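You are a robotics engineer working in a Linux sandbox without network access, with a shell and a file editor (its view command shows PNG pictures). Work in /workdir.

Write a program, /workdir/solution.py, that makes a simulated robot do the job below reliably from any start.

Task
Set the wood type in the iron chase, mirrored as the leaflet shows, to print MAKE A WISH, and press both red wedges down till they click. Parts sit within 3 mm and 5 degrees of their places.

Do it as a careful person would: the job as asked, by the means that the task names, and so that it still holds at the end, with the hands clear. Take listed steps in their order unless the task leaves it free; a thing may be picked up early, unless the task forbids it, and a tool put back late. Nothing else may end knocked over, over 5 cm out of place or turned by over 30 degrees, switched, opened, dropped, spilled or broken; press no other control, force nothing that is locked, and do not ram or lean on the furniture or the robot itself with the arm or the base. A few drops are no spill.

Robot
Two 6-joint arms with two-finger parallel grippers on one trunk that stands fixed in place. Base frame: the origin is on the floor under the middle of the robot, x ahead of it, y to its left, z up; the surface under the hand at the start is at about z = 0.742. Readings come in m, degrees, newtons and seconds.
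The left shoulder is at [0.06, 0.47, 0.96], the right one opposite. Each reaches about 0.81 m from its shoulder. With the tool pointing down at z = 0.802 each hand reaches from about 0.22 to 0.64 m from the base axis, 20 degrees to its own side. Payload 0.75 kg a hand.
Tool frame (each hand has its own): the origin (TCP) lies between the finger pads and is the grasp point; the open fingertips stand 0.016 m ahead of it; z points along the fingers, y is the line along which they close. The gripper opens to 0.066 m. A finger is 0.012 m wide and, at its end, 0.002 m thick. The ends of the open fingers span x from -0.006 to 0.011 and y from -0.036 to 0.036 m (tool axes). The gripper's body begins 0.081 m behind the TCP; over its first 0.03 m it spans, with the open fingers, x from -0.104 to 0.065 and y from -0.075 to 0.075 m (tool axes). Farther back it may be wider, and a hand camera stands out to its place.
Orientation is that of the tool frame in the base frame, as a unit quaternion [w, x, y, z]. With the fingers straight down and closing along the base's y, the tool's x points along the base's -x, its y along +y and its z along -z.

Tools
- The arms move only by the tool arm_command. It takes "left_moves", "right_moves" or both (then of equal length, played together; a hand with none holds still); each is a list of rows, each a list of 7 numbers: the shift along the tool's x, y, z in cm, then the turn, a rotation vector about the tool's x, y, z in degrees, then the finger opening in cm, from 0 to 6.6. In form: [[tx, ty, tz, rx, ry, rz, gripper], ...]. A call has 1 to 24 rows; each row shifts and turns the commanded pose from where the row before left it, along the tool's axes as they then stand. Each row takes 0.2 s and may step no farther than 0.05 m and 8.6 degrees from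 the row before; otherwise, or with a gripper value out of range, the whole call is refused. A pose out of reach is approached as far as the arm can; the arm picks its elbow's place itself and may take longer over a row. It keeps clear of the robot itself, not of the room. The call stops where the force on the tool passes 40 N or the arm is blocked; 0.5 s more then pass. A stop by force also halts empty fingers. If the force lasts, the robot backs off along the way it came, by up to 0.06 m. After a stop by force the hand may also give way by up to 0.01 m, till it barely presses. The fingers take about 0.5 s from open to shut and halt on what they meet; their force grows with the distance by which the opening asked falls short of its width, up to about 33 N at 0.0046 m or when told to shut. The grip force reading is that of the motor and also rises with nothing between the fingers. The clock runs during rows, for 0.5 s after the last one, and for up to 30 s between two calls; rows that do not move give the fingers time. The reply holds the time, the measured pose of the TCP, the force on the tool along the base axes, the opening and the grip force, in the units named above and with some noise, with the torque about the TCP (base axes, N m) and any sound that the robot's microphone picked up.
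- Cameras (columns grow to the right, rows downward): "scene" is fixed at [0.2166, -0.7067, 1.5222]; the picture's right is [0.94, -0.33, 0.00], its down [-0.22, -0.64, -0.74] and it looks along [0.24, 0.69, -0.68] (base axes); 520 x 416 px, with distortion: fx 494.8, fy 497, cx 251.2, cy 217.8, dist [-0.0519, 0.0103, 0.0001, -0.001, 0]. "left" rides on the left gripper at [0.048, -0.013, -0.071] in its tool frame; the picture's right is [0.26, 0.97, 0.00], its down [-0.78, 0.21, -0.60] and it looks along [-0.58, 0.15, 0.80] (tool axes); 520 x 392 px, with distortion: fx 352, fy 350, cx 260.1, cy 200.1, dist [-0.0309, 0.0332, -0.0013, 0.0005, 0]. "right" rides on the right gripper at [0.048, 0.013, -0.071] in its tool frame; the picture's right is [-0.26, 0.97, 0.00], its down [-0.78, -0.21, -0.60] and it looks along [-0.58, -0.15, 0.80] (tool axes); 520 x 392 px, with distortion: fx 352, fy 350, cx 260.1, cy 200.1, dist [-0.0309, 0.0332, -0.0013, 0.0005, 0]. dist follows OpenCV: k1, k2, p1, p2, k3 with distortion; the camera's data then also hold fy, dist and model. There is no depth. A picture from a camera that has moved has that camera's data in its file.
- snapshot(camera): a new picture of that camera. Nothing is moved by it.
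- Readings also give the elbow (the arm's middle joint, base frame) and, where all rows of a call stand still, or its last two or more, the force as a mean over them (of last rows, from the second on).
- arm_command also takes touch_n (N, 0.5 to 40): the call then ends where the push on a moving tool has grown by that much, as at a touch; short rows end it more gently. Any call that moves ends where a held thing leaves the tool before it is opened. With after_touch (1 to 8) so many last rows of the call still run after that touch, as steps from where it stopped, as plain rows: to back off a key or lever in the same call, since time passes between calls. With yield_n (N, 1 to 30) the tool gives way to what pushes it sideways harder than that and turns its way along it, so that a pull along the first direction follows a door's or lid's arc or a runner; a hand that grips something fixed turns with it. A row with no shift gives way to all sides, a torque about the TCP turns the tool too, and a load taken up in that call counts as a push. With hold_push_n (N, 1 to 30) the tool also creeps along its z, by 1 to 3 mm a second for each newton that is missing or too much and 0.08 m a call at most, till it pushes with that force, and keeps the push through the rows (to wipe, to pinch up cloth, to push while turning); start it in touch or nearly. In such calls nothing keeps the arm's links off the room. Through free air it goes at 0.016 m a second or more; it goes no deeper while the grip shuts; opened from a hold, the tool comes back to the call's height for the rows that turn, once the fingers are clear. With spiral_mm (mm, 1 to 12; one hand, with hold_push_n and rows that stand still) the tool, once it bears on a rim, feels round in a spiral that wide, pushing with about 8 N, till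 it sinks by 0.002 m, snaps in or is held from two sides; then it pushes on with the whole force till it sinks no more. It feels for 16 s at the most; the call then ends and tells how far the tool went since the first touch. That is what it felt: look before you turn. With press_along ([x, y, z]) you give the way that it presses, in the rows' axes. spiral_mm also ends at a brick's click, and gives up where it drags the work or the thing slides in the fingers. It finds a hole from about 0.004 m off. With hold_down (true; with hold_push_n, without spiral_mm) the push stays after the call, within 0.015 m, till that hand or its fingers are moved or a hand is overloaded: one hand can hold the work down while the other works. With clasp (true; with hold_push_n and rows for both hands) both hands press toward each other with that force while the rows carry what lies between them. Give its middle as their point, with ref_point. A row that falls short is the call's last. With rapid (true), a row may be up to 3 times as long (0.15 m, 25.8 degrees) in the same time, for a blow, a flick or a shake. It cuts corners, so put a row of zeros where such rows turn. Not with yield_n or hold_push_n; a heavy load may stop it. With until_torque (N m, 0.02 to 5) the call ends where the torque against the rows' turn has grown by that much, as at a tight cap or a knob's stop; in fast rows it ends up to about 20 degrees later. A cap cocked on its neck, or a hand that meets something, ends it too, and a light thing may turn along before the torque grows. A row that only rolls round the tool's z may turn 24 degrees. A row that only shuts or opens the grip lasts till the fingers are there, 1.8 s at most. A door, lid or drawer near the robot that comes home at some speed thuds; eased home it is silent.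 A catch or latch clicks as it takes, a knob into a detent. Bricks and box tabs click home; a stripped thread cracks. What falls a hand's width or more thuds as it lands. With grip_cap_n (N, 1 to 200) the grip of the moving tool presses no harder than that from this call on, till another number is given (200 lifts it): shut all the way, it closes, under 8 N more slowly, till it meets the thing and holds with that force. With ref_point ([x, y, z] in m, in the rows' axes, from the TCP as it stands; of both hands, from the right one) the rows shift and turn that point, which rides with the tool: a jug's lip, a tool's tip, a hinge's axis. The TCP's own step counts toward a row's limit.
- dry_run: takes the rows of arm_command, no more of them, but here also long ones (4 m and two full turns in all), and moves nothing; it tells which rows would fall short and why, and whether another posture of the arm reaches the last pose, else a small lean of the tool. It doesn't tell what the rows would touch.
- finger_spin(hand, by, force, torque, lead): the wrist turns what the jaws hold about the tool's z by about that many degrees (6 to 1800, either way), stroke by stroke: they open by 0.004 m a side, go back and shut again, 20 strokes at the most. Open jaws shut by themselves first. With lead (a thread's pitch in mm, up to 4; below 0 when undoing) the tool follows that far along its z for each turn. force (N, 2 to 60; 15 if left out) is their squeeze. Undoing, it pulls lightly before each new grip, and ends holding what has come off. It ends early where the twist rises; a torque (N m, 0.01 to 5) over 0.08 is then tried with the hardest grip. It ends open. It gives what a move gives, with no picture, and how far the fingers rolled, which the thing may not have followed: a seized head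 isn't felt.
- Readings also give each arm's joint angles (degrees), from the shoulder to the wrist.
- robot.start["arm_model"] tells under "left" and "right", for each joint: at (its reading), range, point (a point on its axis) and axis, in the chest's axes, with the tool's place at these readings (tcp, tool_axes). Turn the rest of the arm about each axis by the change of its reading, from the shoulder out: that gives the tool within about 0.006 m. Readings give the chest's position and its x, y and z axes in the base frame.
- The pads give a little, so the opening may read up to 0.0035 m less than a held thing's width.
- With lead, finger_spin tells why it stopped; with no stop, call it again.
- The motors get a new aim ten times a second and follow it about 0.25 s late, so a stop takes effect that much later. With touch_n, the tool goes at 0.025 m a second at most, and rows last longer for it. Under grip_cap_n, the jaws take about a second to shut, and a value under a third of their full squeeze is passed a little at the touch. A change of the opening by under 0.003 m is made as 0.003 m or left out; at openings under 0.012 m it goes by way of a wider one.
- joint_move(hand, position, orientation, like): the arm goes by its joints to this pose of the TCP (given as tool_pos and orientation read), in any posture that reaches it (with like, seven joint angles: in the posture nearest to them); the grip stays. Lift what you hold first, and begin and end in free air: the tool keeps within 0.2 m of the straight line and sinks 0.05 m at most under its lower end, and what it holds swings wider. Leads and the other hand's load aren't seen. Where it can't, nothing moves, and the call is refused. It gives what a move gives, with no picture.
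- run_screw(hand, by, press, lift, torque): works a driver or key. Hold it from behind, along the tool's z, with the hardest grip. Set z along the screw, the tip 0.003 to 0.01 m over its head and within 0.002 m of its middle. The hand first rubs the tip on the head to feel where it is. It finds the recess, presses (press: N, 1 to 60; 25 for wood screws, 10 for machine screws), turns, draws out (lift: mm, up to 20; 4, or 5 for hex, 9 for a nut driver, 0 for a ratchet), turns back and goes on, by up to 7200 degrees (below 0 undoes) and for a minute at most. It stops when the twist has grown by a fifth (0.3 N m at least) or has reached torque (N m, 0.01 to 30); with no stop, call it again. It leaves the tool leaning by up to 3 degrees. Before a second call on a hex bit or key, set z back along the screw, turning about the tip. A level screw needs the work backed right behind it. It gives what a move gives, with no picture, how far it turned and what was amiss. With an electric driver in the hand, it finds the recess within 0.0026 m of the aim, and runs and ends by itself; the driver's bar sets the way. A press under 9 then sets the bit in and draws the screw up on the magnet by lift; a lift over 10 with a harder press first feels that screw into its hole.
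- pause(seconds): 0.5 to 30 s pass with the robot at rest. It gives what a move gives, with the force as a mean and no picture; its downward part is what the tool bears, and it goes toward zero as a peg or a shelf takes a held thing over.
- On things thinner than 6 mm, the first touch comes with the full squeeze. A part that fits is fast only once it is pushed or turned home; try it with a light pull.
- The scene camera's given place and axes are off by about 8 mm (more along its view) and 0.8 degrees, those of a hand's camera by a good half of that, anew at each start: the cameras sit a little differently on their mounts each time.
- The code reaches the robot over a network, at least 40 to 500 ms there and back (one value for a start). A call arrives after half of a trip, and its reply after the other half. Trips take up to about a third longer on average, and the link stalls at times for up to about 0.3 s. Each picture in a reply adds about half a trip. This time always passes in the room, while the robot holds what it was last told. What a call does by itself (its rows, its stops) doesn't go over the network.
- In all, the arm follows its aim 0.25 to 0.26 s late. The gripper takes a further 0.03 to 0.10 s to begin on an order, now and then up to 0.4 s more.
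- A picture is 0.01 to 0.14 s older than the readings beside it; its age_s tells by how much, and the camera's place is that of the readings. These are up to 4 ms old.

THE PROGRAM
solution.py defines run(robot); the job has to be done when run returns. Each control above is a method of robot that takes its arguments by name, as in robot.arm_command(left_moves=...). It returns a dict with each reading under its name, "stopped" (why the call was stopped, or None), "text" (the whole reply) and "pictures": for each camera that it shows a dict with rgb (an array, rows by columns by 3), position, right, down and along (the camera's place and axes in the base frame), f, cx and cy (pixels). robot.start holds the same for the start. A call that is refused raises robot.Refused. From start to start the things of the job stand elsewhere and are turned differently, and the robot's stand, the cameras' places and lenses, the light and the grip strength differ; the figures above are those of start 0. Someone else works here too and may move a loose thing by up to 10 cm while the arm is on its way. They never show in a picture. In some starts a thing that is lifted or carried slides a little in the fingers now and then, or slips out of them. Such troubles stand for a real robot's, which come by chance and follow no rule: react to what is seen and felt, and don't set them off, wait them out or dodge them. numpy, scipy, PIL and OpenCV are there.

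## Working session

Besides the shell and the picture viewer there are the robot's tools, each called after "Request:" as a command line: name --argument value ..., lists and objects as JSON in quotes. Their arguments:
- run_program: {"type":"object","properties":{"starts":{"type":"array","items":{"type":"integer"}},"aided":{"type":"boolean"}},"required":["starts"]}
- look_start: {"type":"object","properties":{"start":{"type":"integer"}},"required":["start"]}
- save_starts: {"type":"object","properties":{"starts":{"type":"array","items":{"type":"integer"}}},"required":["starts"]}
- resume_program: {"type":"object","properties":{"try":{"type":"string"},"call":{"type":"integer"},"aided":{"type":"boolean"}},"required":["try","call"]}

Start 0 reads:
t: 0.0
left_tool_pos: [0.3843, 0.1615, 0.9755]
left_orientation: [-0.006, 0.002, 1.0, 0.005]
left_force: [-0.3, 0.5, 0.2]
left_ft_torque: [0.04, -0.02, -0.01]
left_gripper_width: 0.066
left_gripper_force: 0.0
left_joint angles: [43.5, 19.2, 0.0, 80.1, 0.1, 81.6, 43.3]
left_elbow: [0.172, 0.3629, 1.2241]
right_tool_pos: [0.2635, -0.1179, 1.0768]
right_orientation: [-0.003, -0.002, 1.0, -0.007]
right_force: [0.5, 0.2, -0.8]
right_ft_torque: [0.02, -0.03, 0.0]
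right_gripper_width: 0.066
right_gripper_force: 0.1
right_joint angles: [60.0, 10.2, 0.0, 73.7, 0.0, 97.1, 59.7]
right_elbow: [0.1159, -0.373, 1.2451]
chest position: [-0.0001, 0.0002, 0.9599]
chest axes: [[1.0, 0.0, 0.0], [0.0, 1.0, 0.0], [0.0, 0.0, 1.0]]
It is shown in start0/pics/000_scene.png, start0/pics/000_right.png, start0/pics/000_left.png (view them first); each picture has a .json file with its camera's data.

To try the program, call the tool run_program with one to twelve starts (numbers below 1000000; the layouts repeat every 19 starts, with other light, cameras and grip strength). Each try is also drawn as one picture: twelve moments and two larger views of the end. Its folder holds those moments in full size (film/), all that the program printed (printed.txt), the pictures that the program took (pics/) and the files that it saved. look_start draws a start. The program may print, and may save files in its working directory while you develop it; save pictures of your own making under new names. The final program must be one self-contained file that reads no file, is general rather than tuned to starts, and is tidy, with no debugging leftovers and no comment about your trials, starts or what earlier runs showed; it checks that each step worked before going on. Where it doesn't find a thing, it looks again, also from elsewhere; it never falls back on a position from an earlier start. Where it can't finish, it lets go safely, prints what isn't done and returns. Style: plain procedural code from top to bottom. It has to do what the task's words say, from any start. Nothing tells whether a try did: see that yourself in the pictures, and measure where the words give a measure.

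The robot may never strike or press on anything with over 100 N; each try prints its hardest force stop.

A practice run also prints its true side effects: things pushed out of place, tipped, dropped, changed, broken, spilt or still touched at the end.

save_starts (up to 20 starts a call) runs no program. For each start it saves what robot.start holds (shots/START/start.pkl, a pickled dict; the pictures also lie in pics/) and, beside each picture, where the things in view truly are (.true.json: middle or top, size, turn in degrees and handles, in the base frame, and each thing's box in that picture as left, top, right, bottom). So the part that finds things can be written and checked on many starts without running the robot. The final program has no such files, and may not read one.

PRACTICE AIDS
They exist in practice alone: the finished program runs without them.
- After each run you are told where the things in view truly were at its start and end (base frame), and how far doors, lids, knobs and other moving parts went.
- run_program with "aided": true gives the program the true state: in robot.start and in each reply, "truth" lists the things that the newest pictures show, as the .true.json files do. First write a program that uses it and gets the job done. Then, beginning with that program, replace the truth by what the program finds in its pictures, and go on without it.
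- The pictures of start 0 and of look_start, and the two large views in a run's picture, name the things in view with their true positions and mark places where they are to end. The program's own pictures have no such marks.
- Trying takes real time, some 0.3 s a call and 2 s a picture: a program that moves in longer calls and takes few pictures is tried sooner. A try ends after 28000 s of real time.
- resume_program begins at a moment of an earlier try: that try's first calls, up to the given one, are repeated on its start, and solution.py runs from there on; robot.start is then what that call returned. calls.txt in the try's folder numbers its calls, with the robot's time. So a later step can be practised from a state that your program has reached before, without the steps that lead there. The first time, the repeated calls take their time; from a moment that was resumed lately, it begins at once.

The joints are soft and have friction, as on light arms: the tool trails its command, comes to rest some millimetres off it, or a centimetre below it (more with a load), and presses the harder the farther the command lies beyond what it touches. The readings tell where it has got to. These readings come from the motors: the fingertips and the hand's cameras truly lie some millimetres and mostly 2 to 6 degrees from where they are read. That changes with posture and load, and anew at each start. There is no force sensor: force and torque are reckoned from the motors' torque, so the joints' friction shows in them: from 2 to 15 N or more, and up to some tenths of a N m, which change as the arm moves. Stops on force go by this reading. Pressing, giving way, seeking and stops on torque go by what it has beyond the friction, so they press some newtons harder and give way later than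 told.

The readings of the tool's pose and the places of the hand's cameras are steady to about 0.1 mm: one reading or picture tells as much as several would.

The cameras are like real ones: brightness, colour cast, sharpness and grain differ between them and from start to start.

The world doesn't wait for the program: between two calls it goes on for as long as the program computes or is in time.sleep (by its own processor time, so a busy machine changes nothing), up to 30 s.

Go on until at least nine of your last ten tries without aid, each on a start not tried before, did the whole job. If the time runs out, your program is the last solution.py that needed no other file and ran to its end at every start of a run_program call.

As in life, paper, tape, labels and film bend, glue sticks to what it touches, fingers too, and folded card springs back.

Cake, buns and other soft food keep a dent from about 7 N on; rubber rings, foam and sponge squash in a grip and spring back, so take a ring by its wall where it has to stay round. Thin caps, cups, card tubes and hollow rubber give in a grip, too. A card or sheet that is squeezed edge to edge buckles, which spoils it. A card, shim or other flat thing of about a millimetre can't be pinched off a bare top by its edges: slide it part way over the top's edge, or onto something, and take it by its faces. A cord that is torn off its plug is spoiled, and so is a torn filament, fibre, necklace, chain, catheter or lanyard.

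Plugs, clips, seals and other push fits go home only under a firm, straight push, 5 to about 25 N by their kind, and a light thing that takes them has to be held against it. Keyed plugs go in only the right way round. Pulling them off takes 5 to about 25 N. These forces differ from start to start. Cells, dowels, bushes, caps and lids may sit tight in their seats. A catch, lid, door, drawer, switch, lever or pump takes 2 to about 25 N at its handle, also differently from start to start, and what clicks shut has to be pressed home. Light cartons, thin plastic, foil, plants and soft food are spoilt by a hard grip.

```bash
cd /workdir; ls -laR . | head -50; cat start0/pics/*.json; nproc; python3 -V; pip list 2>/dev/null | head -50
```

```text
.:
total 16
drwxr-xr-x  4 agent agent 4096 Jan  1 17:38 .
drwxr-xr-x 22 root  root  4096 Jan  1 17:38 ..
drwxr-xr-x  2 agent agent 4096 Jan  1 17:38 pics
drwxr-xr-x  3 agent agent 4096 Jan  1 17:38 start0

./pics:
total 8
drwxr-xr-x 2 agent agent 4096 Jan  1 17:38 .
drwxr-xr-x 4 agent agent 4096 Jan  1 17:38 ..

./start0:
total 12
drwxr-xr-x 3 agent agent 4096 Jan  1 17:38 .
drwxr-xr-x 4 agent agent 4096 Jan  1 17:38 ..
drwxr-xr-x 2 agent agent 4096 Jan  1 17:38 pics

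./start0/pics:
total 972
drwxr-xr-x 2 agent agent   4096 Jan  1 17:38 .
drwxr-xr-x 3 agent agent   4096 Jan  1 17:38 ..
-rw-r--r-- 1 agent agent    277 Jan  1  1970 000_left.json
-rw-r--r-- 1 agent agent 285390 Jan  1  1970 000_left.png
-rw-r--r-- 1 agent agent    278 Jan  1  1970 000_right.json
-rw-r--r-- 1 agent agent 306230 Jan  1  1970 000_right.png
-rw-r--r-- 1 agent agent    274 Jan  1  1970 000_scene.json
-rw-r--r-- 1 agent agent 377089 Jan  1  1970 000_scene.png
{"position": [0.3376, 0.1484, 1.0476], "right": [-0.2535, 0.9673, 0.0137], "down": [0.7825, 0.1967, 0.5908], "along": [0.5687, 0.1604, -0.8068], "f": 352.0, "cx": 260.1, "cy": 200.1, "fy": 350.0, "dist": [-0.0309, 0.0332, -0.0013, 0.0005, 0], "model": "radial", "age_s": 0.034}{"position": [0.2163, -0.1058, 1.147], "right": [0.2516, 0.9677, -0.0147], "down": [0.7805, -0.1939, 0.5943], "along": [0.5723, -0.161, -0.8041], "f": 352.0, "cx": 260.1, "cy": 200.1, "fy": 350.0, "dist": [-0.0309, 0.0332, -0.0013, 0.0005, 0], "model": "radial", "age_s": 0.025}{"position": [0.2166, -0.7067, 1.5222], "right": [0.9438, -0.3305, 0.0], "down": [-0.2237, -0.639, -0.736], "along": [0.2432, 0.6946, -0.677], "f": 494.8, "cx": 251.2, "cy": 217.8, "fy": 497.0, "dist": [-0.0519, 0.0103, 0.0001, -0.001, 0], "model": "radial", "age_s": 0.098}2
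Python 3.13.15
```

View /workdir/start0/pics/000_scene.png

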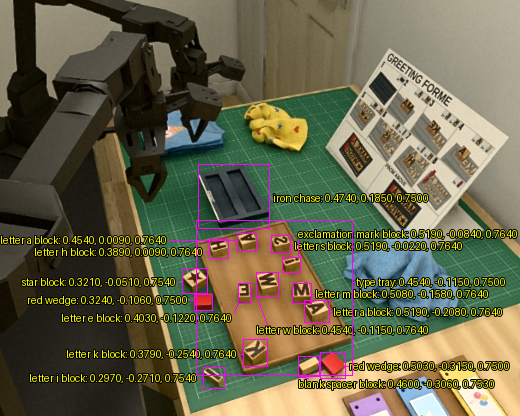

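View /workdir/start0/pics/000_right.png

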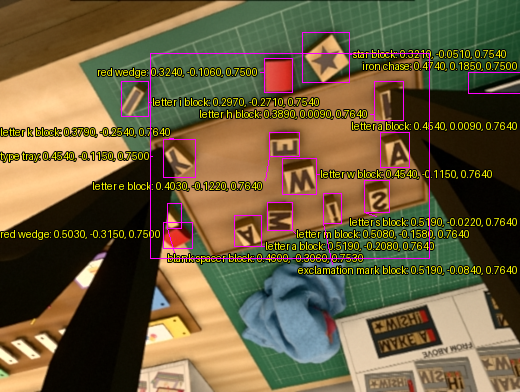

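View /workdir/start0/pics/000_left.png

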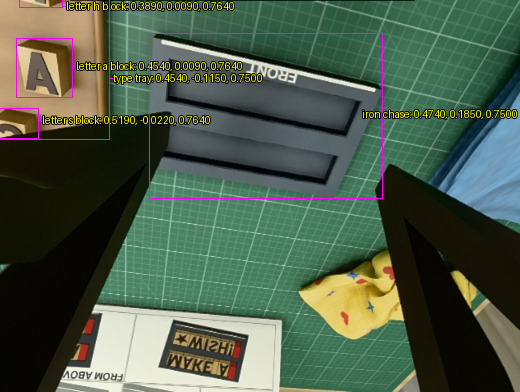

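Request:
save_starts --starts '[0,1,2,3,4,5,6,7,8,9,10,11,12,13,14,15,16,17,18]'

```text
shots/0: start.pkl, pics/000_scene.true.json, pics/000_right.true.json, pics/000_left.true.json
shots/1: start.pkl, pics/000_scene.true.json, pics/000_right.true.json, pics/000_left.true.json
shots/2: start.pkl, pics/000_scene.true.json, pics/000_right.true.json, pics/000_left.true.json
shots/3: start.pkl, pics/000_scene.true.json, pics/000_right.true.json, pics/000_left.true.json
shots/4: start.pkl, pics/000_scene.true.json, pics/000_right.true.json, pics/000_left.true.json
shots/5: start.pkl, pics/000_scene.true.json, pics/000_right.true.json, pics/000_left.true.json
shots/6: start.pkl, pics/000_scene.true.json, pics/000_right.true.json, pics/000_left.true.json
shots/7: start.pkl, pics/000_scene.true.json, pics/000_right.true.json, pics/000_left.true.json
shots/8: start.pkl, pics/000_scene.true.json, pics/000_right.true.json, pics/000_left.true.json
shots/9: start.pkl, pics/000_scene.true.json, pics/000_right.true.json, pics/000_left.true.json
shots/10: start.pkl, pics/000_scene.true.json, pics/000_right.true.json, pics/000_left.true.json
shots/11: start.pkl, pics/000_scene.true.json, pics/000_right.true.json, pics/000_left.true.json
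shots/12: start.pkl, pics/000_scene.true.json, pics/000_right.true.json, pics/000_left.true.json
shots/13: start.pkl, pics/000_scene.true.json, pics/000_right.true.json, pics/000_left.true.json
shots/14: start.pkl, pics/000_scene.true.json, pics/000_right.true.json, pics/000_left.true.json
shots/15: start.pkl, pics/000_scene.true.json, pics/000_right.true.json, pics/000_left.true.json
shots/16: start.pkl, pics/000_scene.true.json, pics/000_right.true.json, pics/000_left.true.json
shots/17: start.pkl, pics/000_scene.true.json, pics/000_right.true.json, pics/000_left.true.json
shots/18: start.pkl, pics/000_scene.true.json, pics/000_right.true.json, pics/000_left.true.json
```

```bash
cd /workdir; ls -R shots/0; cat shots/0/pics/000_scene.true.json; echo; python3 -c "
import pickle
s=pickle.load(open('shots/0/start.pkl','rb'))
for k,v in s.items():
    if k=='pictures':
        for c,p in v.items(): print(c,{a:(b if a!='rgb' else b.shape) for a,b in p.items()})
    else: print(k,':',v)
"; python3 -c "
import numpy, scipy, PIL, cv2; print(numpy.__version__, scipy.__version__, PIL.__version__, cv2.__version__)"; python3 -c "import torch" ; python3 -c "import sklearn"; python3 -c "import matplotlib"; which gcc g++ cc; free -g; fc-list | head
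```

```text
shots/0:
pics
start.pkl

shots/0/pics:
000_left.json
000_left.png
000_left.true.json
000_right.json
000_right.png
000_right.true.json
000_scene.json
000_scene.png
000_scene.true.json
{"time_s": 0.0, "things": [{"name": "letter m block", "centre": [0.508, -0.158, 0.764], "size": [0.033, 0.034, 0.023], "yaw": -17.0, "tilt": 0, "foot_top_z": [0.752, 0.775], "box": [292, 283, 311, 303]}, {"name": "letter a block", "centre": [0.454, 0.009, 0.764], "size": [0.027, 0.034, 0.023], "yaw": 91.0, "tilt": 0, "foot_top_z": [0.752, 0.775], "box": [237, 233, 256, 251]}, {"name": "letter k block", "centre": [0.379, -0.254, 0.764], "size": [0.026, 0.034, 0.023], "yaw": -69.0, "tilt": 0, "foot_top_z": [0.752, 0.775], "box": [243, 339, 267, 366]}, {"name": "letter e block", "centre": [0.403, -0.122, 0.764], "size": [0.022, 0.034, 0.023], "yaw": -15.0, "tilt": 0, "foot_top_z": [0.752, 0.775], "box": [238, 283, 250, 303]}, {"name": "blank spacer block", "centre": [0.46, -0.306, 0.753], "size": [0.013, 0.034, 0.021], "yaw": 98.0, "tilt": 0, "foot_top_z": [0.742, 0.763], "box": [298, 356, 319, 376]}, {"name": "letter a block", "centre": [0.519, -0.208, 0.764], "size": [0.027, 0.034, 0.023], "yaw": -85.0, "tilt": 0, "foot_top_z": [0.752, 0.775], "box": [304, 300, 329, 322]}, {"name": "star block", "centre": [0.321, -0.051, 0.754], "size": [0.036, 0.034, 0.023], "yaw": 21.0, "tilt": 0, "foot_top_z": [0.742, 0.765], "box": [182, 268, 207, 293]}, {"name": "letter w block", "centre": [0.454, -0.115, 0.764], "size": [0.037, 0.034, 0.023], "yaw": -95.0, "tilt": 0, "foot_top_z": [0.752, 0.775], "box": [256, 272, 278, 296]}, {"name": "letter i block", "centre": [0.297, -0.271, 0.754], "size": [0.012, 0.034, 0.023], "yaw": -146.0, "tilt": 0, "foot_top_z": [0.742, 0.765], "box": [203, 367, 224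, 388]}, {"name": "letter s block", "centre": [0.519, -0.022, 0.764], "size": [0.024, 0.034, 0.023], "yaw": -91.0, "tilt": 0, "foot_top_z": [0.752, 0.775], "box": [271, 235, 290, 253]}, {"name": "letter h block", "centre": [0.389, 0.009, 0.764], "size": [0.025, 0.034, 0.023], "yaw": -90.0, "tilt": 0, "foot_top_z": [0.752, 0.775], "box": [209, 239, 228, 258]}, {"name": "exclamation mark block", "centre": [0.519, -0.084, 0.764], "size": [0.014, 0.034, 0.023], "yaw": 92.0, "tilt": 0, "foot_top_z": [0.752, 0.775], "box": [282, 257, 300, 272]}, {"name": "red wedge", "centre": [0.324, -0.106, 0.75], "size": [0.016, 0.033, 0.03], "yaw": 74.0, "tilt": 90, "foot_top_z": [0.742, 0.758], "box": [194, 294, 212, 310]}, {"name": "red wedge", "centre": [0.503, -0.315, 0.75], "size": [0.016, 0.033, 0.03], "yaw": -90.0, "tilt": 92, "foot_top_z": [0.74, 0.76], "box": [320, 352, 345, 378]}, {"name": "iron chase", "centre": [0.474, 0.185, 0.75], "size": [0.193, 0.12, 0.016], "yaw": -90.0, "tilt": 0, "foot_top_z": [0.742, 0.758], "box": [198, 164, 269, 228]}, {"name": "type tray", "centre": [0.454, -0.115, 0.75], "size": [0.33, 0.21, 0.016], "yaw": -90.0, "tilt": 0, "foot_top_z": [0.742, 0.758], "box": [196, 220, 352, 375]}]}
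stopped : None
text : t: 0.0
left_tool_pos: [0.3843, 0.1615, 0.9755]
left_orientation: [-0.006, 0.002, 1.0, 0.005]
left_force: [-0.3, 0.5, 0.2]
left_ft_torque: [0.04, -0.02, -0.01]
left_gripper_width: 0.066
left_gripper_force: 0.0
left_joint angles: [43.5, 19.2, 0.0, 80.1, 0.1, 81.6, 43.3]
left_elbow: [0.172, 0.3629, 1.2241]
right_tool_pos: [0.2635, -0.1179, 1.0768]
right_orientation: [-0.003, -0.002, 1.0, -0.007]
right_force: [0.5, 0.2, -0.8]
right_ft_torque: [0.02, -0.03, 0.0]
right_gripper_width: 0.066
right_gripper_force: 0.1
right_joint angles: [60.0, 10.2, 0.0, 73.7, 0.0, 97.1, 59.7]
right_elbow: [0.1159, -0.373, 1.2451]
chest position: [-0.0001, 0.0002, 0.9599]
chest axes: [[1.0, 0.0, 0.0], [0.0, 1.0, 0.0], [0.0, 0.0, 1.0]]
t : 0.0
left_tool_pos : [0.3843, 0.1615, 0.9755]
left_orientation : [-0.006, 0.002, 1.0, 0.005]
left_force : [-0.3, 0.5, 0.2]
left_ft_torque : [0.04, -0.02, -0.01]
left_gripper_width : 0.066
left_gripper_force : 0.0
left_joint angles : [43.5, 19.2, 0.0, 80.1, 0.1, 81.6, 43.3]
left_elbow : [0.172, 0.3629, 1.2241]
right_tool_pos : [0.2635, -0.1179, 1.0768]
right_orientation : [-0.003, -0.002, 1.0, -0.007]
right_force : [0.5, 0.2, -0.8]
right_ft_torque : [0.02, -0.03, 0.0]
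right_gripper_width : 0.066
right_gripper_force : 0.1
right_joint angles : [60.0, 10.2, 0.0, 73.7, 0.0, 97.1, 59.7]
right_elbow : [0.1159, -0.373, 1.2451]
chest position : [-0.0001, 0.0002, 0.9599]
chest axes : [[1.0, 0.0, 0.0], [0.0, 1.0, 0.0], [0.0, 0.0, 1.0]]
scene {'position': array([ 0.2166, -0.7067,  1.5222]), 'right': array([ 0.9438, -0.3305,  0.    ]), 'down': array([-0.2237, -0.639 , -0.736 ]), 'along': array([ 0.2432,  0.6946, -0.677 ]), 'f': 494.8, 'cx': 251.2, 'cy': 217.8, 'fy': 497.0, 'dist': array([-0.0519,  0.0103,  0.0001, -0.001 ,  0.    ]), 'model': 'radial', 'age_s': 0.098, 'rgb': (416, 520, 3)}
right {'position': array([ 0.2163, -0.1058,  1.147 ]), 'right': array([ 0.2516,  0.9677, -0.0147]), 'down': array([ 0.7805, -0.1939,  0.5943]), 'along': array([ 0.5723, -0.161 , -0.8041]), 'f': 352.0, 'cx': 260.1, 'cy': 200.1, 'fy': 350.0, 'dist': array([-0.0309,  0.0332, -0.0013,  0.0005,  0.    ]), 'model': 'radial', 'age_s': 0.025, 'rgb': (392, 520, 3)}
left {'position': array([0.3376, 0.1484, 1.0476]), 'right': array([-0.2535,  0.9673,  0.0137]), 'down': array([0.7825, 0.1967, 0.5908]), 'along': array([ 0.5687,  0.1604, -0.8068]), 'f': 352.0, 'cx': 260.1, 'cy': 200.1, 'fy': 350.0, 'dist': array([-0.0309,  0.0332, -0.0013,  0.0005,  0.    ]), 'model': 'radial', 'age_s': 0.034, 'rgb': (392, 520, 3)}
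arm_model : {'left': {'at': [43.53, 19.2, 0.0, 80.11, 0.05, 81.62, 43.29], 'range': [[-175.0, 175.0], [-104.0, 70.0], [0.0, 0.0], [2.0, 178.0], [-175.0, 175.0], [-105.0, 126.0], [-175.0, 175.0]], 'point': [[0.06, 0.47, -0.0481], [0.06, 0.47, 0.0], [0.06, 0.47, 0.0], [0.1723, 0.3633, 0.2637], [0.3154, 0.2274, 0.2314], [0.3869, 0.1594, 0.2152], [0.3856, 0.1605, 0.1105]], 'axis': [[0.0, 0.0, -1.0], [0.6888, 0.725, 0.0], [0.0, 0.0, 0.0], [0.6888, 0.725, 0.0], [-0.7155, 0.6797, 0.1617], [0.6886, 0.7251, -0.0009], [0.0124, -0.0105, 0.9999]], 'slides': [False, False, False, False, False, False, False], 'tcp': [0.3845, 0.1615, 0.0155], 'tool_axes': [[-0.9999, 0.0033, 0.0116], [0.0034, 0.9999, 0.0105], [-0.0116, 0.0105, -0.9999]]}, 'right': {'at': [59.96, 10.17, 0.0, 73.73, 0.01, 97.05, 59.7], 'range': [[-175.0, 175.0], [-104.0, 70.0], [0.0, 0.0], [2.0, 178.0], [-175.0, 175.0], [-105.0, 126.0], [-175.0, 175.0]], 'point': [[0.06, -0.47, -0.048], [0.06, -0.47, 0.0], [0.06, -0.47, 0.0], [0.1159, -0.3734, 0.2848], [0.2154, -0.2013, 0.306], [0.2652, -0.1152, 0.3167], [0.2643, -0.1167, 0.2119]], 'axis': [[0.0, 0.0, 1.0], [-0.8657, 0.5006, 0.0], [0.0, 0.0, 0.0], [-0.8657, 0.5006, 0.0], [0.4978, 0.8607, 0.1063], [-0.8657, 0.5006, 0.0001], [-0.0084, -0.0143, -0.9999]], 'slides': [False, False, False, False, False, False, False], 'tcp': [0.2636, -0.118, 0.1169], 'tool_axes': [[-1.0, -0.0036, 0.0077], [-0.0037, 0.9999, -0.0143], [-0.0076, -0.0143, -0.9999]]}}
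2.3.5 1.16.1 12.3.0 4.12.0
               total        used        free      shared  buff/cache   available
Mem:               3           0           3           0           0           3
Swap:              0           0           0Traceback (most recent call last):
  File "<string>", line 1, in <module>
    import torch
ModuleNotFoundError: No module named 'torch'
Traceback (most recent call last):
  File "<string>", line 1, in <module>
    import sklearn
ModuleNotFoundError: No module named 'sklearn'
Traceback (most recent call last):
  File "<string>", line 1, in <module>
    import matplotlib
ModuleNotFoundError: No module named 'matplotlib'
which: no gcc in (/usr/local/sbin:/usr/local/bin:/usr/sbin:/usr/bin:/sbin:/bin)
which: no g++ in (/usr/local/sbin:/usr/local/bin:/usr/sbin:/usr/bin:/sbin:/bin)
which: no cc in (/usr/local/sbin:/usr/local/bin:/usr/sbin:/usr/bin:/sbin:/bin)
bash: fc-list: command not found
```

```bash
cd /workdir; mkdir -p v; cat > mont.py <<'E'
import sys, cv2, numpy as np
def mont(files, out, cols=2, scale=1.0, labels=None):
    ims=[cv2.imread(f) if isinstance(f,str) else f for f in files]
    ims=[cv2.resize(i,None,fx=scale,fy=scale,interpolation=cv2.INTER_CUBIC) if scale!=1 else i.copy() for i in ims]
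    h=max(i.shape[0] for i in ims); w=max(i.shape[1] for i in ims)
    rows=(len(ims)+cols-1)//cols
    M=np.zeros((rows*h,cols*w,3),np.uint8)
    for k,i in enumerate(ims):
        if labels: cv2.putText(i,str(labels[k]),(3,14),0,0.5,(0,255,255),1)
        M[k//cols*h:k//cols*h+i.shape[0],k%cols*w:k%cols*w+i.shape[1]]=i
    cv2.imwrite(out,M)
if __name__=='__main__':
    mont(sys.argv[4:],sys.argv[1],int(sys.argv[2]),float(sys.argv[3]),[f.split('/')[-1] for f in sys.argv[4:]])
E
python3 -c "
from mont import *
mont([f'shots/{i}/pics/000_scene.png' for i in range(0,9)],'v/a.png',3,1,list(range(9)))
mont([f'shots/{i}/pics/000_scene.png' for i in range(9,19)],'v/b.png',4,1,list(range(9,19)))
im=cv2.imread('shots/0/pics/000_scene.png')
cv2.imwrite('v/c.png',cv2.resize(im[40:240,310:520],None,fx=5,fy=5,interpolation=cv2.INTER_CUBIC))
"
```

```text
(no output)
```

View /workdir/v/a.png

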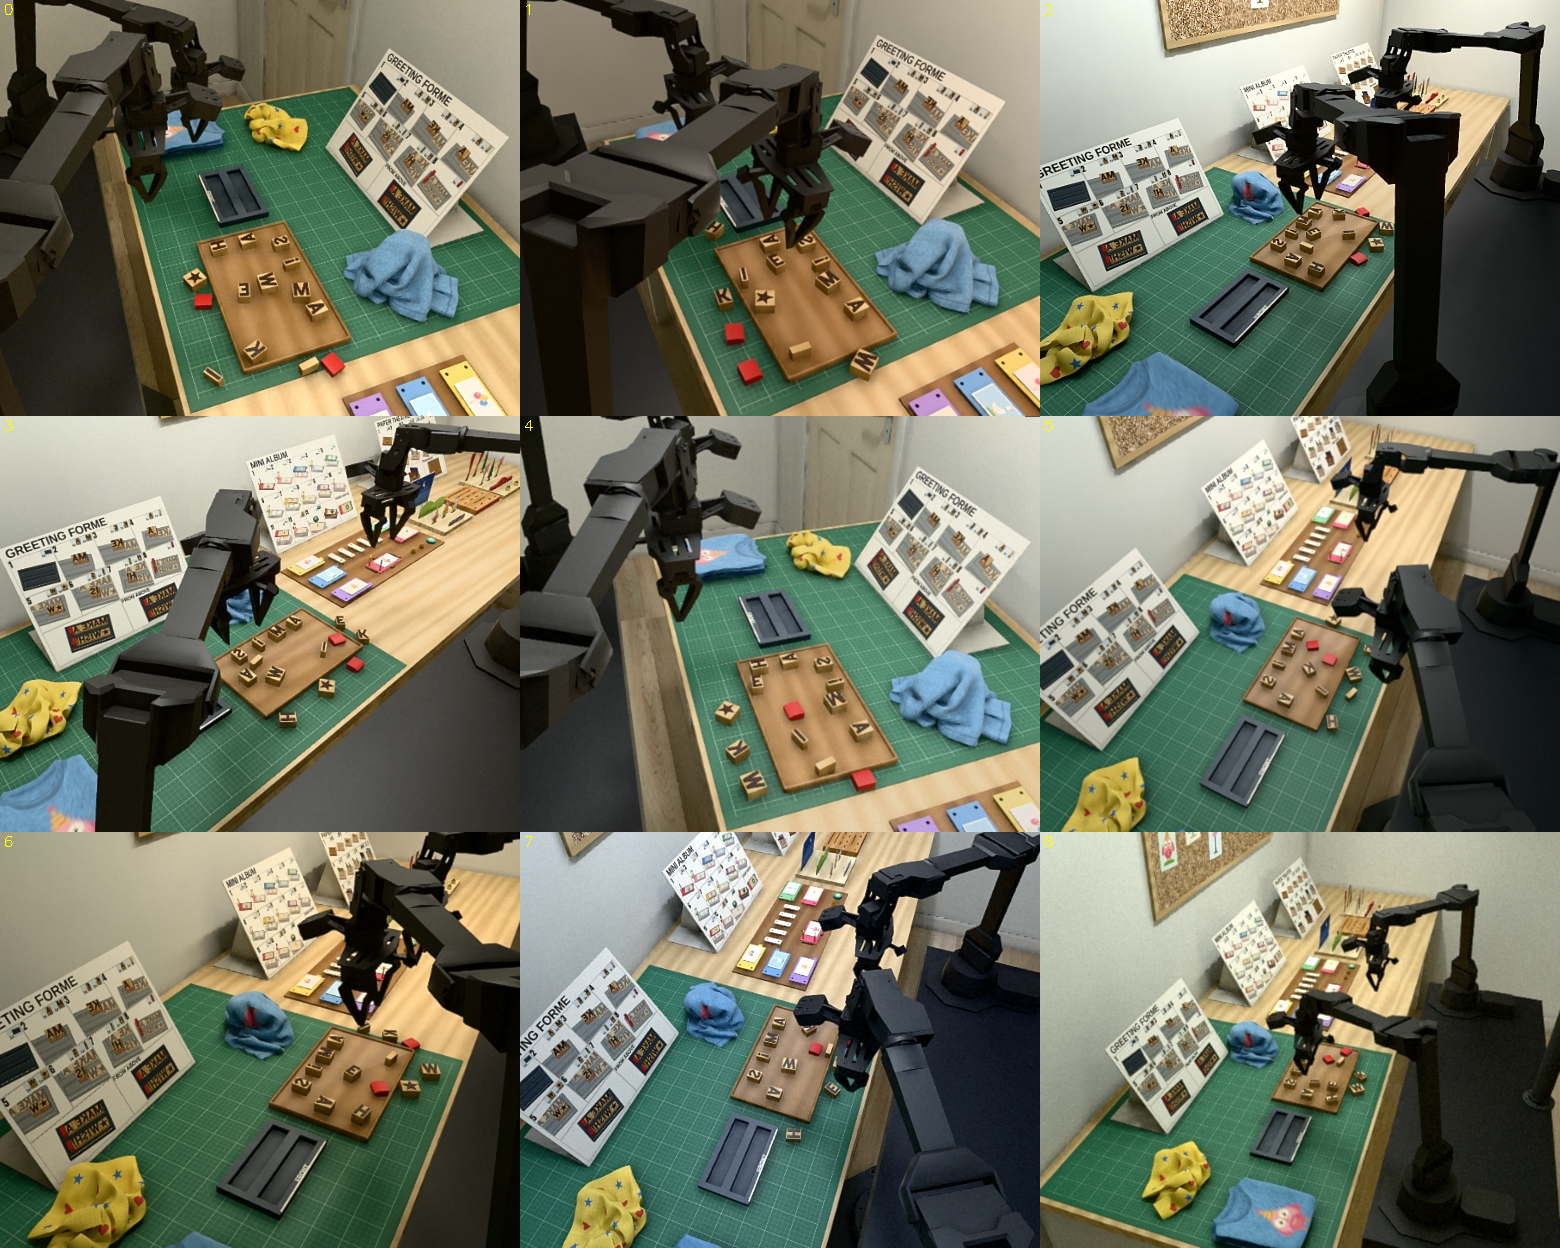

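View /workdir/v/b.png

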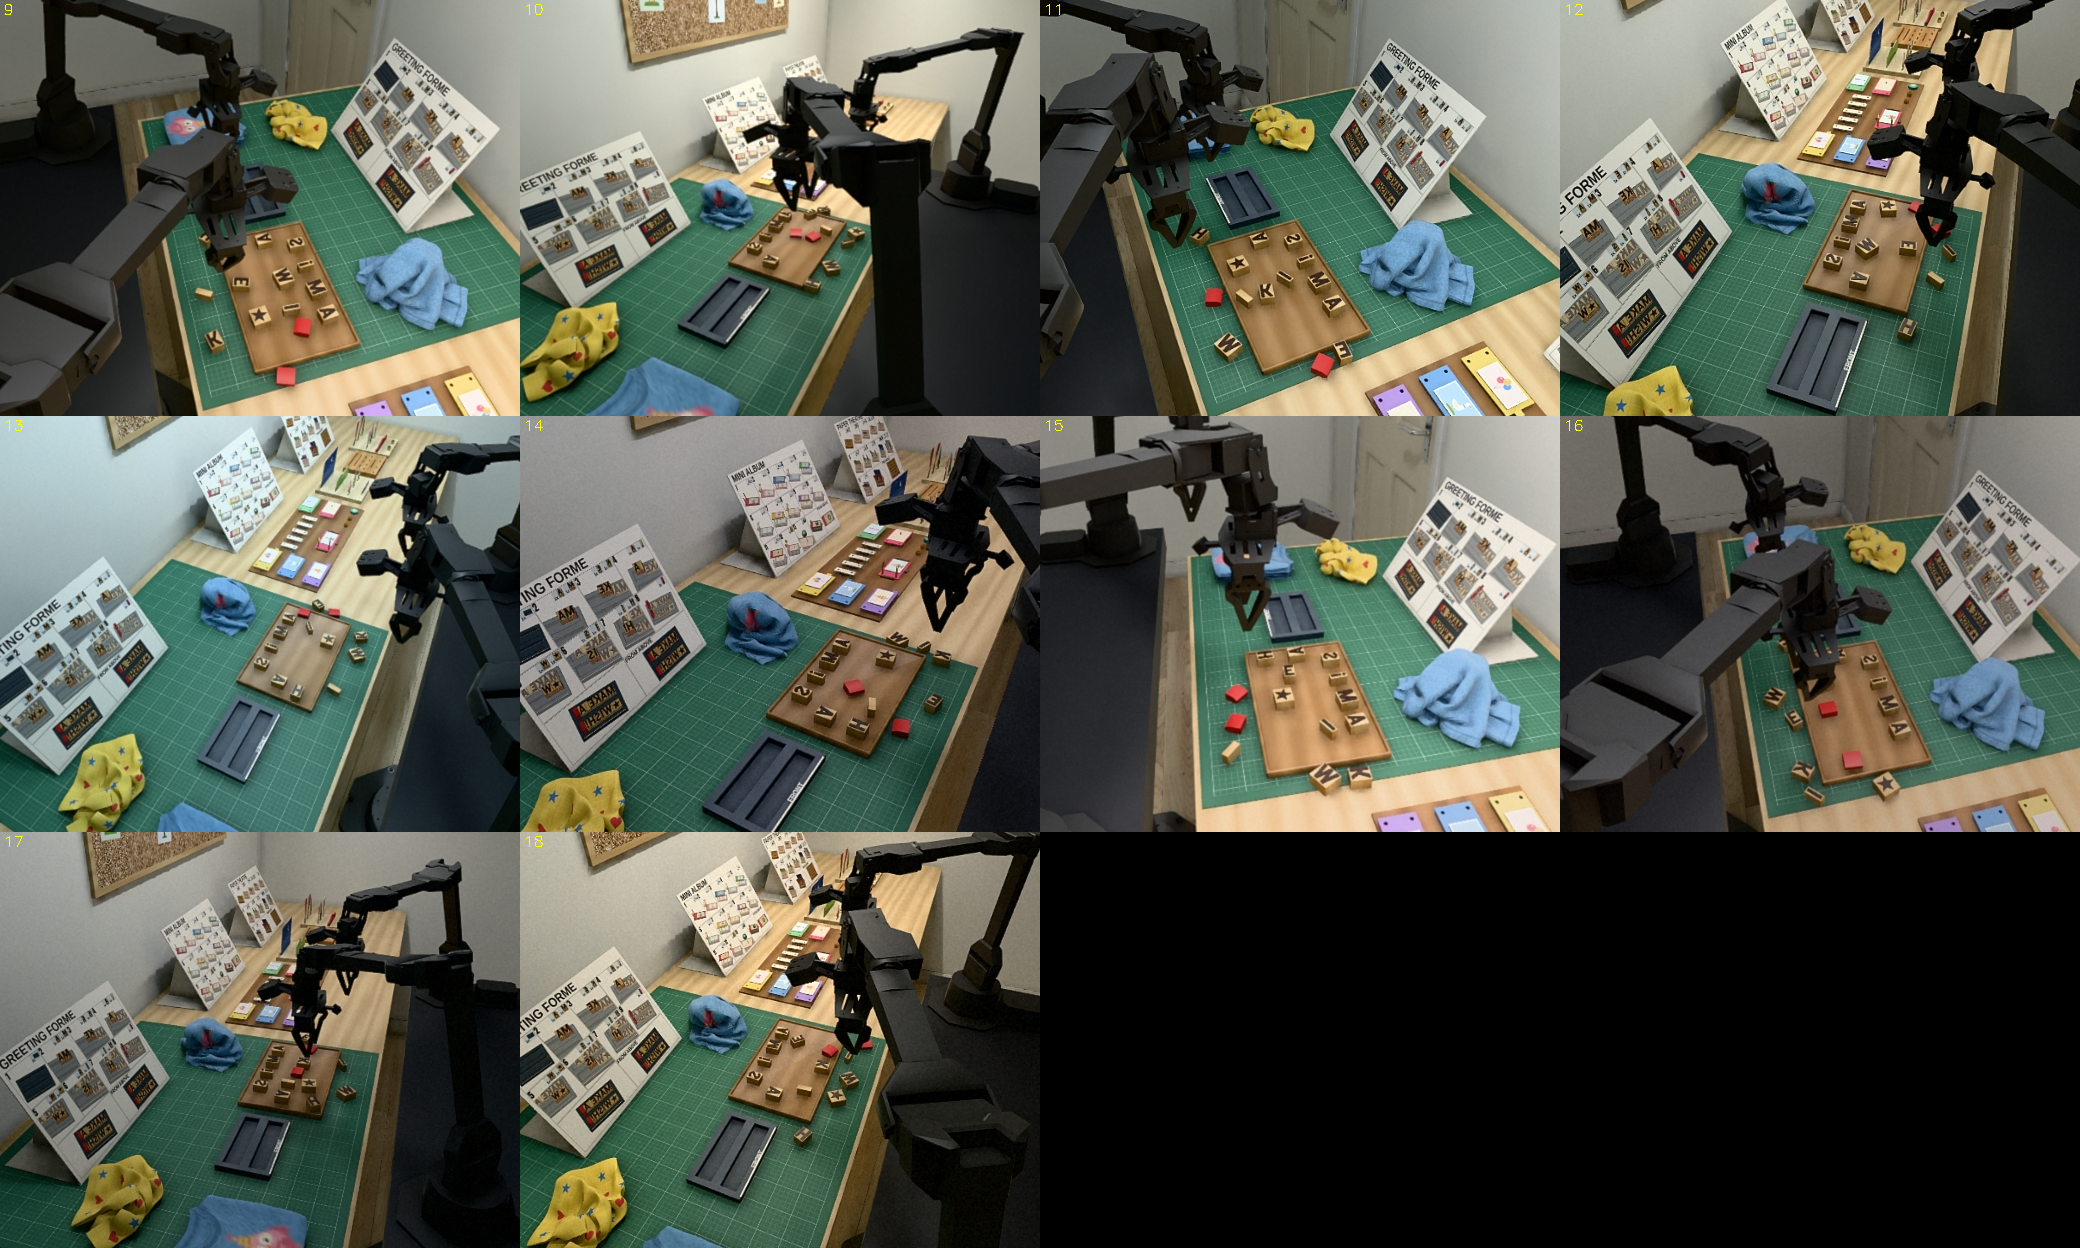

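View /workdir/v/c.png

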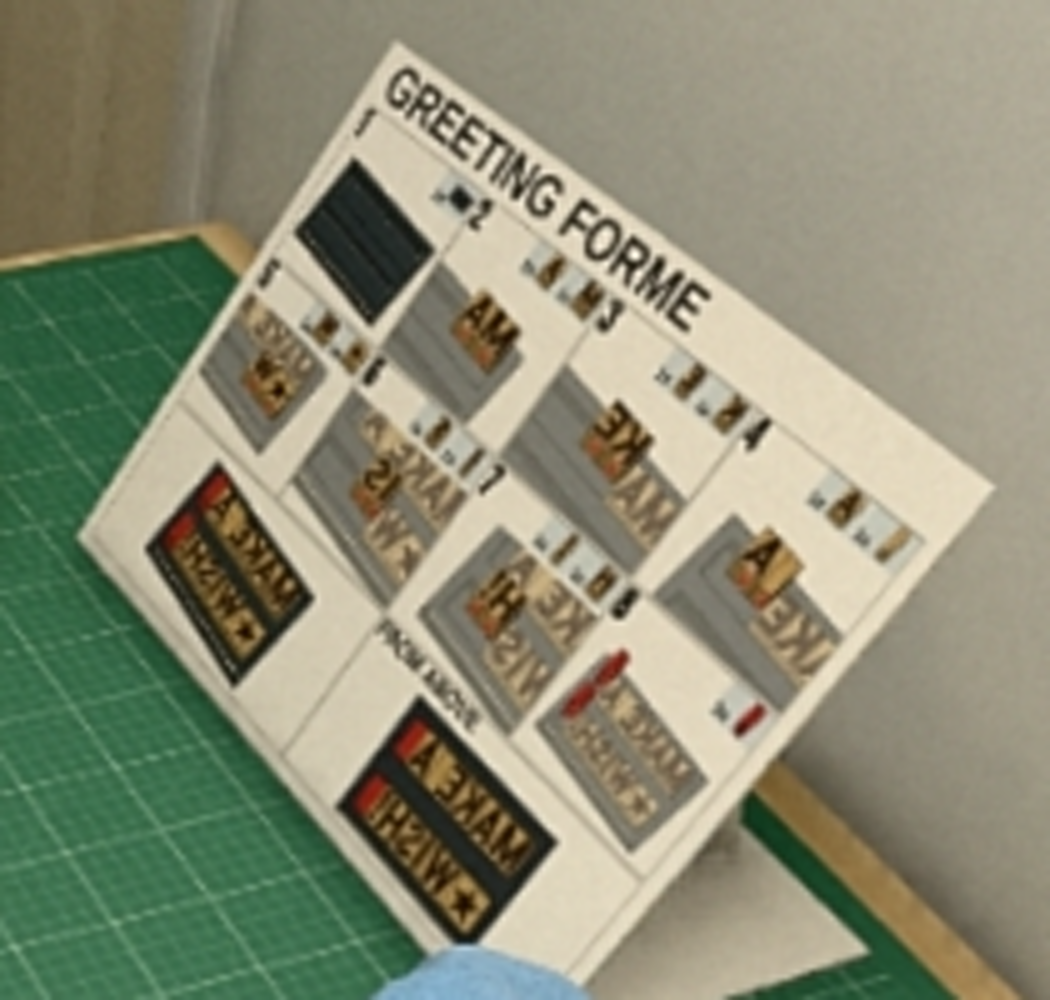

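```bash
cd /workdir; python3 -c "
import json,pickle,numpy as np
for i in range(19):
    T={}
    for c in ['scene','left','right']:
        for t in json.load(open(f'shots/{i}/pics/000_{c}.true.json'))['things']:
            T[(t['name'],tuple(t['centre']))]=t
    s=pickle.load(open(f'shots/{i}/start.pkl','rb'))
    print(i,len(T),s['left_tool_pos'],s['right_tool_pos'],s['chest position'],s['arm_model']['left']['point'][1],s['arm_model']['right']['point'][1])
    print('   ','; '.join(f\"{t['name'].replace('letter ','').replace(' block','')[:5]} {t['centre'][0]*1000:.0f},{t['centre'][1]*1000:.0f},{t['centre'][2]*1000:.0f} {t['yaw']:.0f}\"+(f\" T{t['tilt']}\" if t['tilt'] else '') for t in T.values()))
"
```

```text
0 16 [0.3843, 0.1615, 0.9755] [0.2635, -0.1179, 1.0768] [-0.0001, 0.0002, 0.9599] [0.06, 0.47, 0.0] [0.06, -0.47, 0.0]
    m 508,-158,764 -17; a 454,9,764 91; k 379,-254,764 -69; e 403,-122,764 -15; blank 460,-306,753 98; a 519,-208,764 -85; star 321,-51,754 21; w 454,-115,764 -95; i 297,-271,754 -146; s 519,-22,764 -91; h 389,9,764 -90; excla 519,-84,764 92; red w 324,-106,750 74 T90; red w 503,-315,750 -90 T92; iron  474,185,750 -90; type  454,-115,750 -90
1 16 [0.34, 0.0937, 0.9842] [0.3698, -0.1926, 0.9996] [-0.0001, 0.0001, 0.9598] [0.06, 0.47, 0.0] [0.06, -0.47, 0.0]
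    m 506,-132,764 14; a 454,9,764 91; k 319,-82,754 174; e 440,-48,764 -173; blank 388,-245,763 -94; a 519,-208,764 -85; star 381,-125,764 -114; w 473,-305,754 -147; i 370,-56,764 -14; s 519,-22,764 -91; h 371,104,754 126; excla 519,-84,764 92; red w 308,-159,750 -16 T90; red w 302,-238,750 0 T90; type  454,-115,750 -90; iron  474,185,750 -90
2 16 [0.3774, 0.1777, 0.9917] [0.33, -0.1243, 1.0467] [0.0, -0.0002, 0.9599] [0.06, 0.47, 0.0] [0.06, -0.47, 0.0]
    m 519,-46,764 -85; a 454,109,764 91; k 458,-138,764 125; e 469,-14,764 -23; blank 454,47,763 -93; a 519,-108,764 -85; star 315,-73,754 -53; w 320,-158,754 26; i 390,-62,764 -51; s 519,78,764 -91; h 389,109,764 -90; excla 519,16,764 92; red w 414,-204,750 64 T90; red w 328,3,750 162 T90; iron  474,285,750 -90; type  454,-15,750 -90
3 16 [0.3475, 0.0578, 1.0319] [0.3718, -0.3547, 1.0377] [0.0, -0.0001, 0.9601] [0.06, 0.47, 0.0] [0.06, -0.47, 0.0]
    m 519,-196,764 -85; a 454,-41,764 91; k 372,-356,754 49; e 447,-357,754 48; blank 478,-89,763 10; a 519,-258,764 -85; star 319,-156,754 128; w 416,-91,764 -66; i 401,-238,764 -144; s 519,-72,764 -91; h 315,-29,754 140; excla 519,-134,764 92; red w 323,-265,750 -173 T90; red w 405,-293,760 163 T90; iron  474,135,750 -90; type  454,-165,750 -90
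4 16 [0.309, 0.1719, 1.084] [0.2816, -0.0627, 1.0794] [-0.0, -0.0001, 0.9599] [0.06, 0.47, 0.0] [0.06, -0.47, 0.0]
    m 551,-29,764 -174; a 504,109,764 91; k 346,-80,754 -67; e 421,61,764 171; blank 478,-161,763 -78; a 569,-108,764 -85; star 350,13,754 -134; w 354,-154,754 -83; i 456,-93,764 18; s 569,78,764 -91; h 439,109,764 -90; excla 569,16,764 92; red w 469,-24,760 -177 T90; red w 533,-197,750 89 T90; type  504,-15,750 -90; iron  524,285,750 -90
5 16 [0.2855, 0.0421, 1.0664] [0.4524, -0.3948, 1.0401] [0.0, 0.0, 0.96] [0.06, 0.47, 0.0] [0.06, -0.47, 0.0]
    m 569,-146,764 -85; a 504,9,764 91; k 488,-105,764 -127; e 360,-246,754 -83; blank 359,-84,753 -20; a 569,-208,764 -85; star 498,-312,754 -14; w 374,-146,754 131; i 430,-53,764 72; s 569,-22,764 -91; h 374,15,754 27; excla 569,-84,764 92; red w 451,-162,760 85 T90; red w 515,-190,760 -58 T90; purpl 574,-455,756 -90; blue  662,-455,756 -90
6 16 [0.3325, 0.1184, 1.0387] [0.3207, -0.1476, 1.0334] [0.0, 0.0, 0.9599] [0.06, 0.47, 0.0] [0.06, -0.47, 0.0]
    m 469,-96,764 -85; a 404,59,764 91; k 369,-259,754 -68; e 392,-64,764 -15; blank 336,-159,763 168; a 469,-158,764 -85; star 273,-86,754 -153; w 250,-166,754 -155; i 435,-259,754 -26; s 469,28,764 -91; h 331,50,764 169; excla 469,-34,764 92; red w 327,-48,760 36 T90; red w 316,-254,750 -175 T90; type  404,-65,750 -90; iron  424,235,750 -90
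7 16 [0.2786, 0.0757, 1.0552] [0.3103, -0.1688, 1.0532] [0.0002, 0.0, 0.96] [0.06, 0.47, 0.0] [0.06, -0.47, 0.0]
    m 519,-146,764 -85; a 454,9,764 91; k 434,-218,764 144; e 322,-56,754 68; blank 362,-166,763 1; a 519,-208,764 -85; star 322,-139,754 -180; w 446,-83,764 9; i 468,-313,754 -48; s 519,-22,764 -91; h 375,95,754 107; excla 519,-84,764 92; red w 397,-161,760 176 T90; red w 317,-228,750 -156 T90; type  454,-115,750 -90; iron  474,185,750 -90
8 16 [0.4251, 0.2287, 0.9746] [0.3168, -0.1556, 1.0385] [-0.0, -0.0001, 0.9601] [0.06, 0.47, 0.0] [0.06, -0.47, 0.0]
    m 519,-46,764 -85; a 454,109,764 91; k 318,-40,754 55; e 389,47,764 93; blank 397,-84,763 -15; a 519,-108,764 -85; star 471,-212,754 -160; w 316,27,754 -143; i 447,51,764 107; s 519,78,764 -91; h 376,107,764 123; excla 519,16,764 92; red w 439,-88,760 -136 T90; red w 394,-148,760 160 T90; iron  474,285,750 -90; type  454,-15,750 -90
9 16 [0.3857, 0.1567, 0.9806] [0.3238, -0.1404, 1.0039] [-0.0, 0.0001, 0.9599] [0.06, 0.47, 0.0] [0.06, -0.47, 0.0]
    m 519,-96,764 -85; a 454,59,764 91; k 293,-147,754 -169; e 375,-41,764 71; blank 297,-37,753 56; a 519,-158,764 -85; star 389,-127,764 -86; w 463,-51,764 -82; i 454,-127,764 -95; s 519,28,764 -91; h 337,112,754 128; excla 519,-34,764 92; red w 463,-168,760 151 T90; red w 401,-250,750 -111 T90; iron  474,235,750 -90; type  454,-65,750 -90
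10 16 [0.3405, 0.0907, 1.0196] [0.3417, -0.2934, 0.9949] [0.0001, 0.0001, 0.9599] [0.06, 0.47, 0.0] [0.06, -0.47, 0.0]
    m 519,-146,764 -85; a 454,9,764 91; k 434,-309,754 138; e 457,-254,764 153; blank 384,-194,763 -108; a 519,-208,764 -85; star 306,-230,754 -32; w 315,-50,754 132; i 312,-172,754 141; s 519,-22,764 -91; h 330,35,754 -86; excla 519,-84,764 92; red w 404,-148,760 159 T90; red w 454,-143,760 111 T90; iron  474,185,750 -90; type  454,-115,750 -90
11 16 [0.3797, 0.1728, 0.9855] [0.2617, -0.1223, 1.0712] [-0.0, -0.0001, 0.9601] [0.06, 0.47, 0.0] [0.06, -0.47, 0.0]
    m 519,-46,764 -85; a 454,109,764 91; k 415,-32,764 167; e 490,-199,754 -4; blank 373,-26,763 23; a 519,-108,764 -85; star 389,58,764 4; w 313,-109,754 -67; i 462,-11,764 -153; s 519,78,764 -91; h 344,183,754 -55; excla 519,16,764 92; red w 449,-206,750 -70 T90; red w 323,11,750 -22 T90; iron  474,285,750 -90; type  454,-15,750 -90
12 16 [0.327, 0.134, 1.0113] [0.3437, -0.237, 0.9802] [-0.0, 0.0001, 0.9602] [0.06, 0.47, 0.0] [0.06, -0.47, 0.0]
    m 519,-96,764 -85; a 454,59,764 91; k 341,-256,754 -172; e 383,-63,764 -79; blank 313,-1,753 -119; a 519,-158,764 -85; star 453,-177,764 111; w 464,-34,764 -122; i 299,-88,754 45; s 519,28,764 -91; h 341,136,754 173; excla 519,-34,764 92; red w 390,-203,760 69 T90; red w 326,-154,750 -130 T90; type  454,-65,750 -90; iron  474,235,750 -90
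13 15 [0.2725, 0.097, 1.0639] [0.3147, -0.1599, 1.0761] [-0.0001, 0.0, 0.9599] [0.06, 0.47, 0.0] [0.06, -0.47, 0.0]
    m 569,-46,764 -85; a 504,109,764 91; k 361,-142,754 122; e 515,-210,754 -122; blank 371,64,753 -102; a 569,-108,764 -85; star 439,-77,764 -86; w 352,-73,754 134; i 503,-102,764 -143; s 569,78,764 -91; h 450,120,764 -179; excla 569,16,764 92; red w 539,-154,760 -85 T90; red w 462,-205,750 -73 T90; type  504,-15,750 -90
14 16 [0.2705, 0.1021, 1.0733] [0.3325, -0.1174, 0.9938] [0.0001, -0.0001, 0.96] [0.06, 0.47, 0.0] [0.06, -0.47, 0.0]
    m 519,-96,764 -85; a 454,59,764 91; k 318,-238,754 -87; e 292,-87,754 169; blank 389,-7,763 21; a 519,-158,764 -85; star 419,-165,764 -174; w 424,-253,754 157; i 364,-257,754 158; s 519,28,764 -91; h 389,59,764 -90; excla 519,-34,764 92; red w 325,5,750 13 T90; red w 441,-45,760 138 T90; type  454,-65,750 -90; iron  474,235,750 -90
15 16 [0.282, 0.0603, 1.0782] [0.3415, -0.2406, 1.0416] [-0.0, 0.0001, 0.9599] [0.06, 0.47, 0.0] [0.06, -0.47, 0.0]
    m 519,-146,764 -85; a 454,9,764 91; k 492,-314,754 86; e 428,-51,764 177; blank 298,-222,753 138; a 519,-208,764 -85; star 405,-119,764 -89; w 438,-306,754 -60; i 467,-211,764 27; s 519,-22,764 -91; h 389,9,764 -90; excla 519,-84,764 92; red w 312,-152,750 155 T90; red w 321,-74,750 -47 T90; type  454,-115,750 -90; iron  474,185,750 -90
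16 16 [0.3207, 0.1484, 1.0291] [0.3239, -0.1397, 1.0041] [-0.0001, -0.0002, 0.96] [0.06, 0.47, 0.0] [0.06, -0.47, 0.0]
    m 519,-46,764 -85; a 454,109,764 91; k 320,-148,754 51; e 326,-31,754 -162; blank 409,34,763 104; a 519,-108,764 -85; star 457,-210,754 -73; w 299,33,754 50; i 329,-200,754 -136; s 519,78,764 -91; h 353,188,754 117; excla 519,16,764 92; red w 398,-24,760 90 T90; red w 412,-150,760 -95 T90; type  454,-15,750 -90; iron  474,285,750 -90
17 16 [0.3841, 0.1614, 0.9534] [0.3398, -0.0917, 0.9971] [0.0002, 0.0, 0.9601] [0.06, 0.47, 0.0] [0.06, -0.47, 0.0]
    m 519,-46,764 -85; a 454,109,764 91; k 436,-60,764 -89; e 461,-210,754 -22; blank 454,47,763 -93; a 519,-108,764 -85; star 401,41,764 -169; w 306,35,754 -133; i 335,-100,754 -150; s 519,78,764 -91; h 375,119,764 34; excla 519,16,764 92; red w 444,-17,760 0 T90; red w 435,-147,760 166 T90; iron  474,285,750 -90; type  454,-15,750 -90
18 16 [0.2862, 0.0362, 1.0512] [0.3509, -0.2942, 1.0327] [-0.0002, 0.0, 0.96] [0.06, 0.47, 0.0] [0.06, -0.47, 0.0]
    m 519,-196,764 -85; a 454,-41,764 91; k 376,-170,764 -86; e 467,-241,764 136; blank 391,-78,763 -84; a 519,-258,764 -85; star 315,-91,754 36; w 302,-159,754 -42; i 324,-244,754 173; s 519,-72,764 -91; h 352,43,754 159; excla 519,-134,764 92; red w 295,-312,750 116 T90; red w 376,-238,760 163 T90; type  454,-165,750 -90; iron  474,135,750 -90
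```

Request:
look_start --start 7

```text
t: 0.0
left_tool_pos: [0.2786, 0.0757, 1.0552]
left_orientation: [-0.003, 0.002, 1.0, 0.007]
left_force: [-0.8, 0.3, -0.2]
left_ft_torque: [0.01, 0.01, -0.03]
left_gripper_width: 0.0659
left_gripper_force: 0.0
left_joint angles: [61.0, 19.4, 0.0, 64.5, 0.0, 97.0, 60.8]
left_elbow: [0.1362, 0.3338, 1.2232]
right_tool_pos: [0.3103, -0.1688, 1.0532]
right_orientation: [-0.004, -0.003, 1.0, -0.005]
right_force: [-0.3, 0.1, -0.3]
right_ft_torque: [0.02, 0.01, 0.02]
right_gripper_width: 0.0659
right_gripper_force: 0.0
right_joint angles: [50.2, 6.7, 0.0, 82.9, 0.0, 91.2, 50.0]
right_elbow: [0.121, -0.3968, 1.251]
chest position: [0.0002, 0.0, 0.96]
chest axes: [[1.0, 0.0004, 0.0], [-0.0004, 1.0, 0.0], [0.0, 0.0, 1.0]]
pictures: runs/002_start7/pics/000_scene.png, runs/002_start7/pics/000_right.png, runs/002_start7/pics/000_left.png
```

```bash
cd /workdir; python3 -c "
from mont import *
mont(['runs/002_start7/pics/000_scene.png','runs/002_start7/pics/000_right.png','runs/002_start7/pics/000_left.png','shots/7/pics/000_left.png'],'v/a.png',2,1.7)
"; ls runs/002_start7 runs/002_start7/pics
```

```text
runs/002_start7:
pics

runs/002_start7/pics:
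000_left.json
000_left.png
000_right.json
000_right.png
000_scene.json
000_scene.png
```

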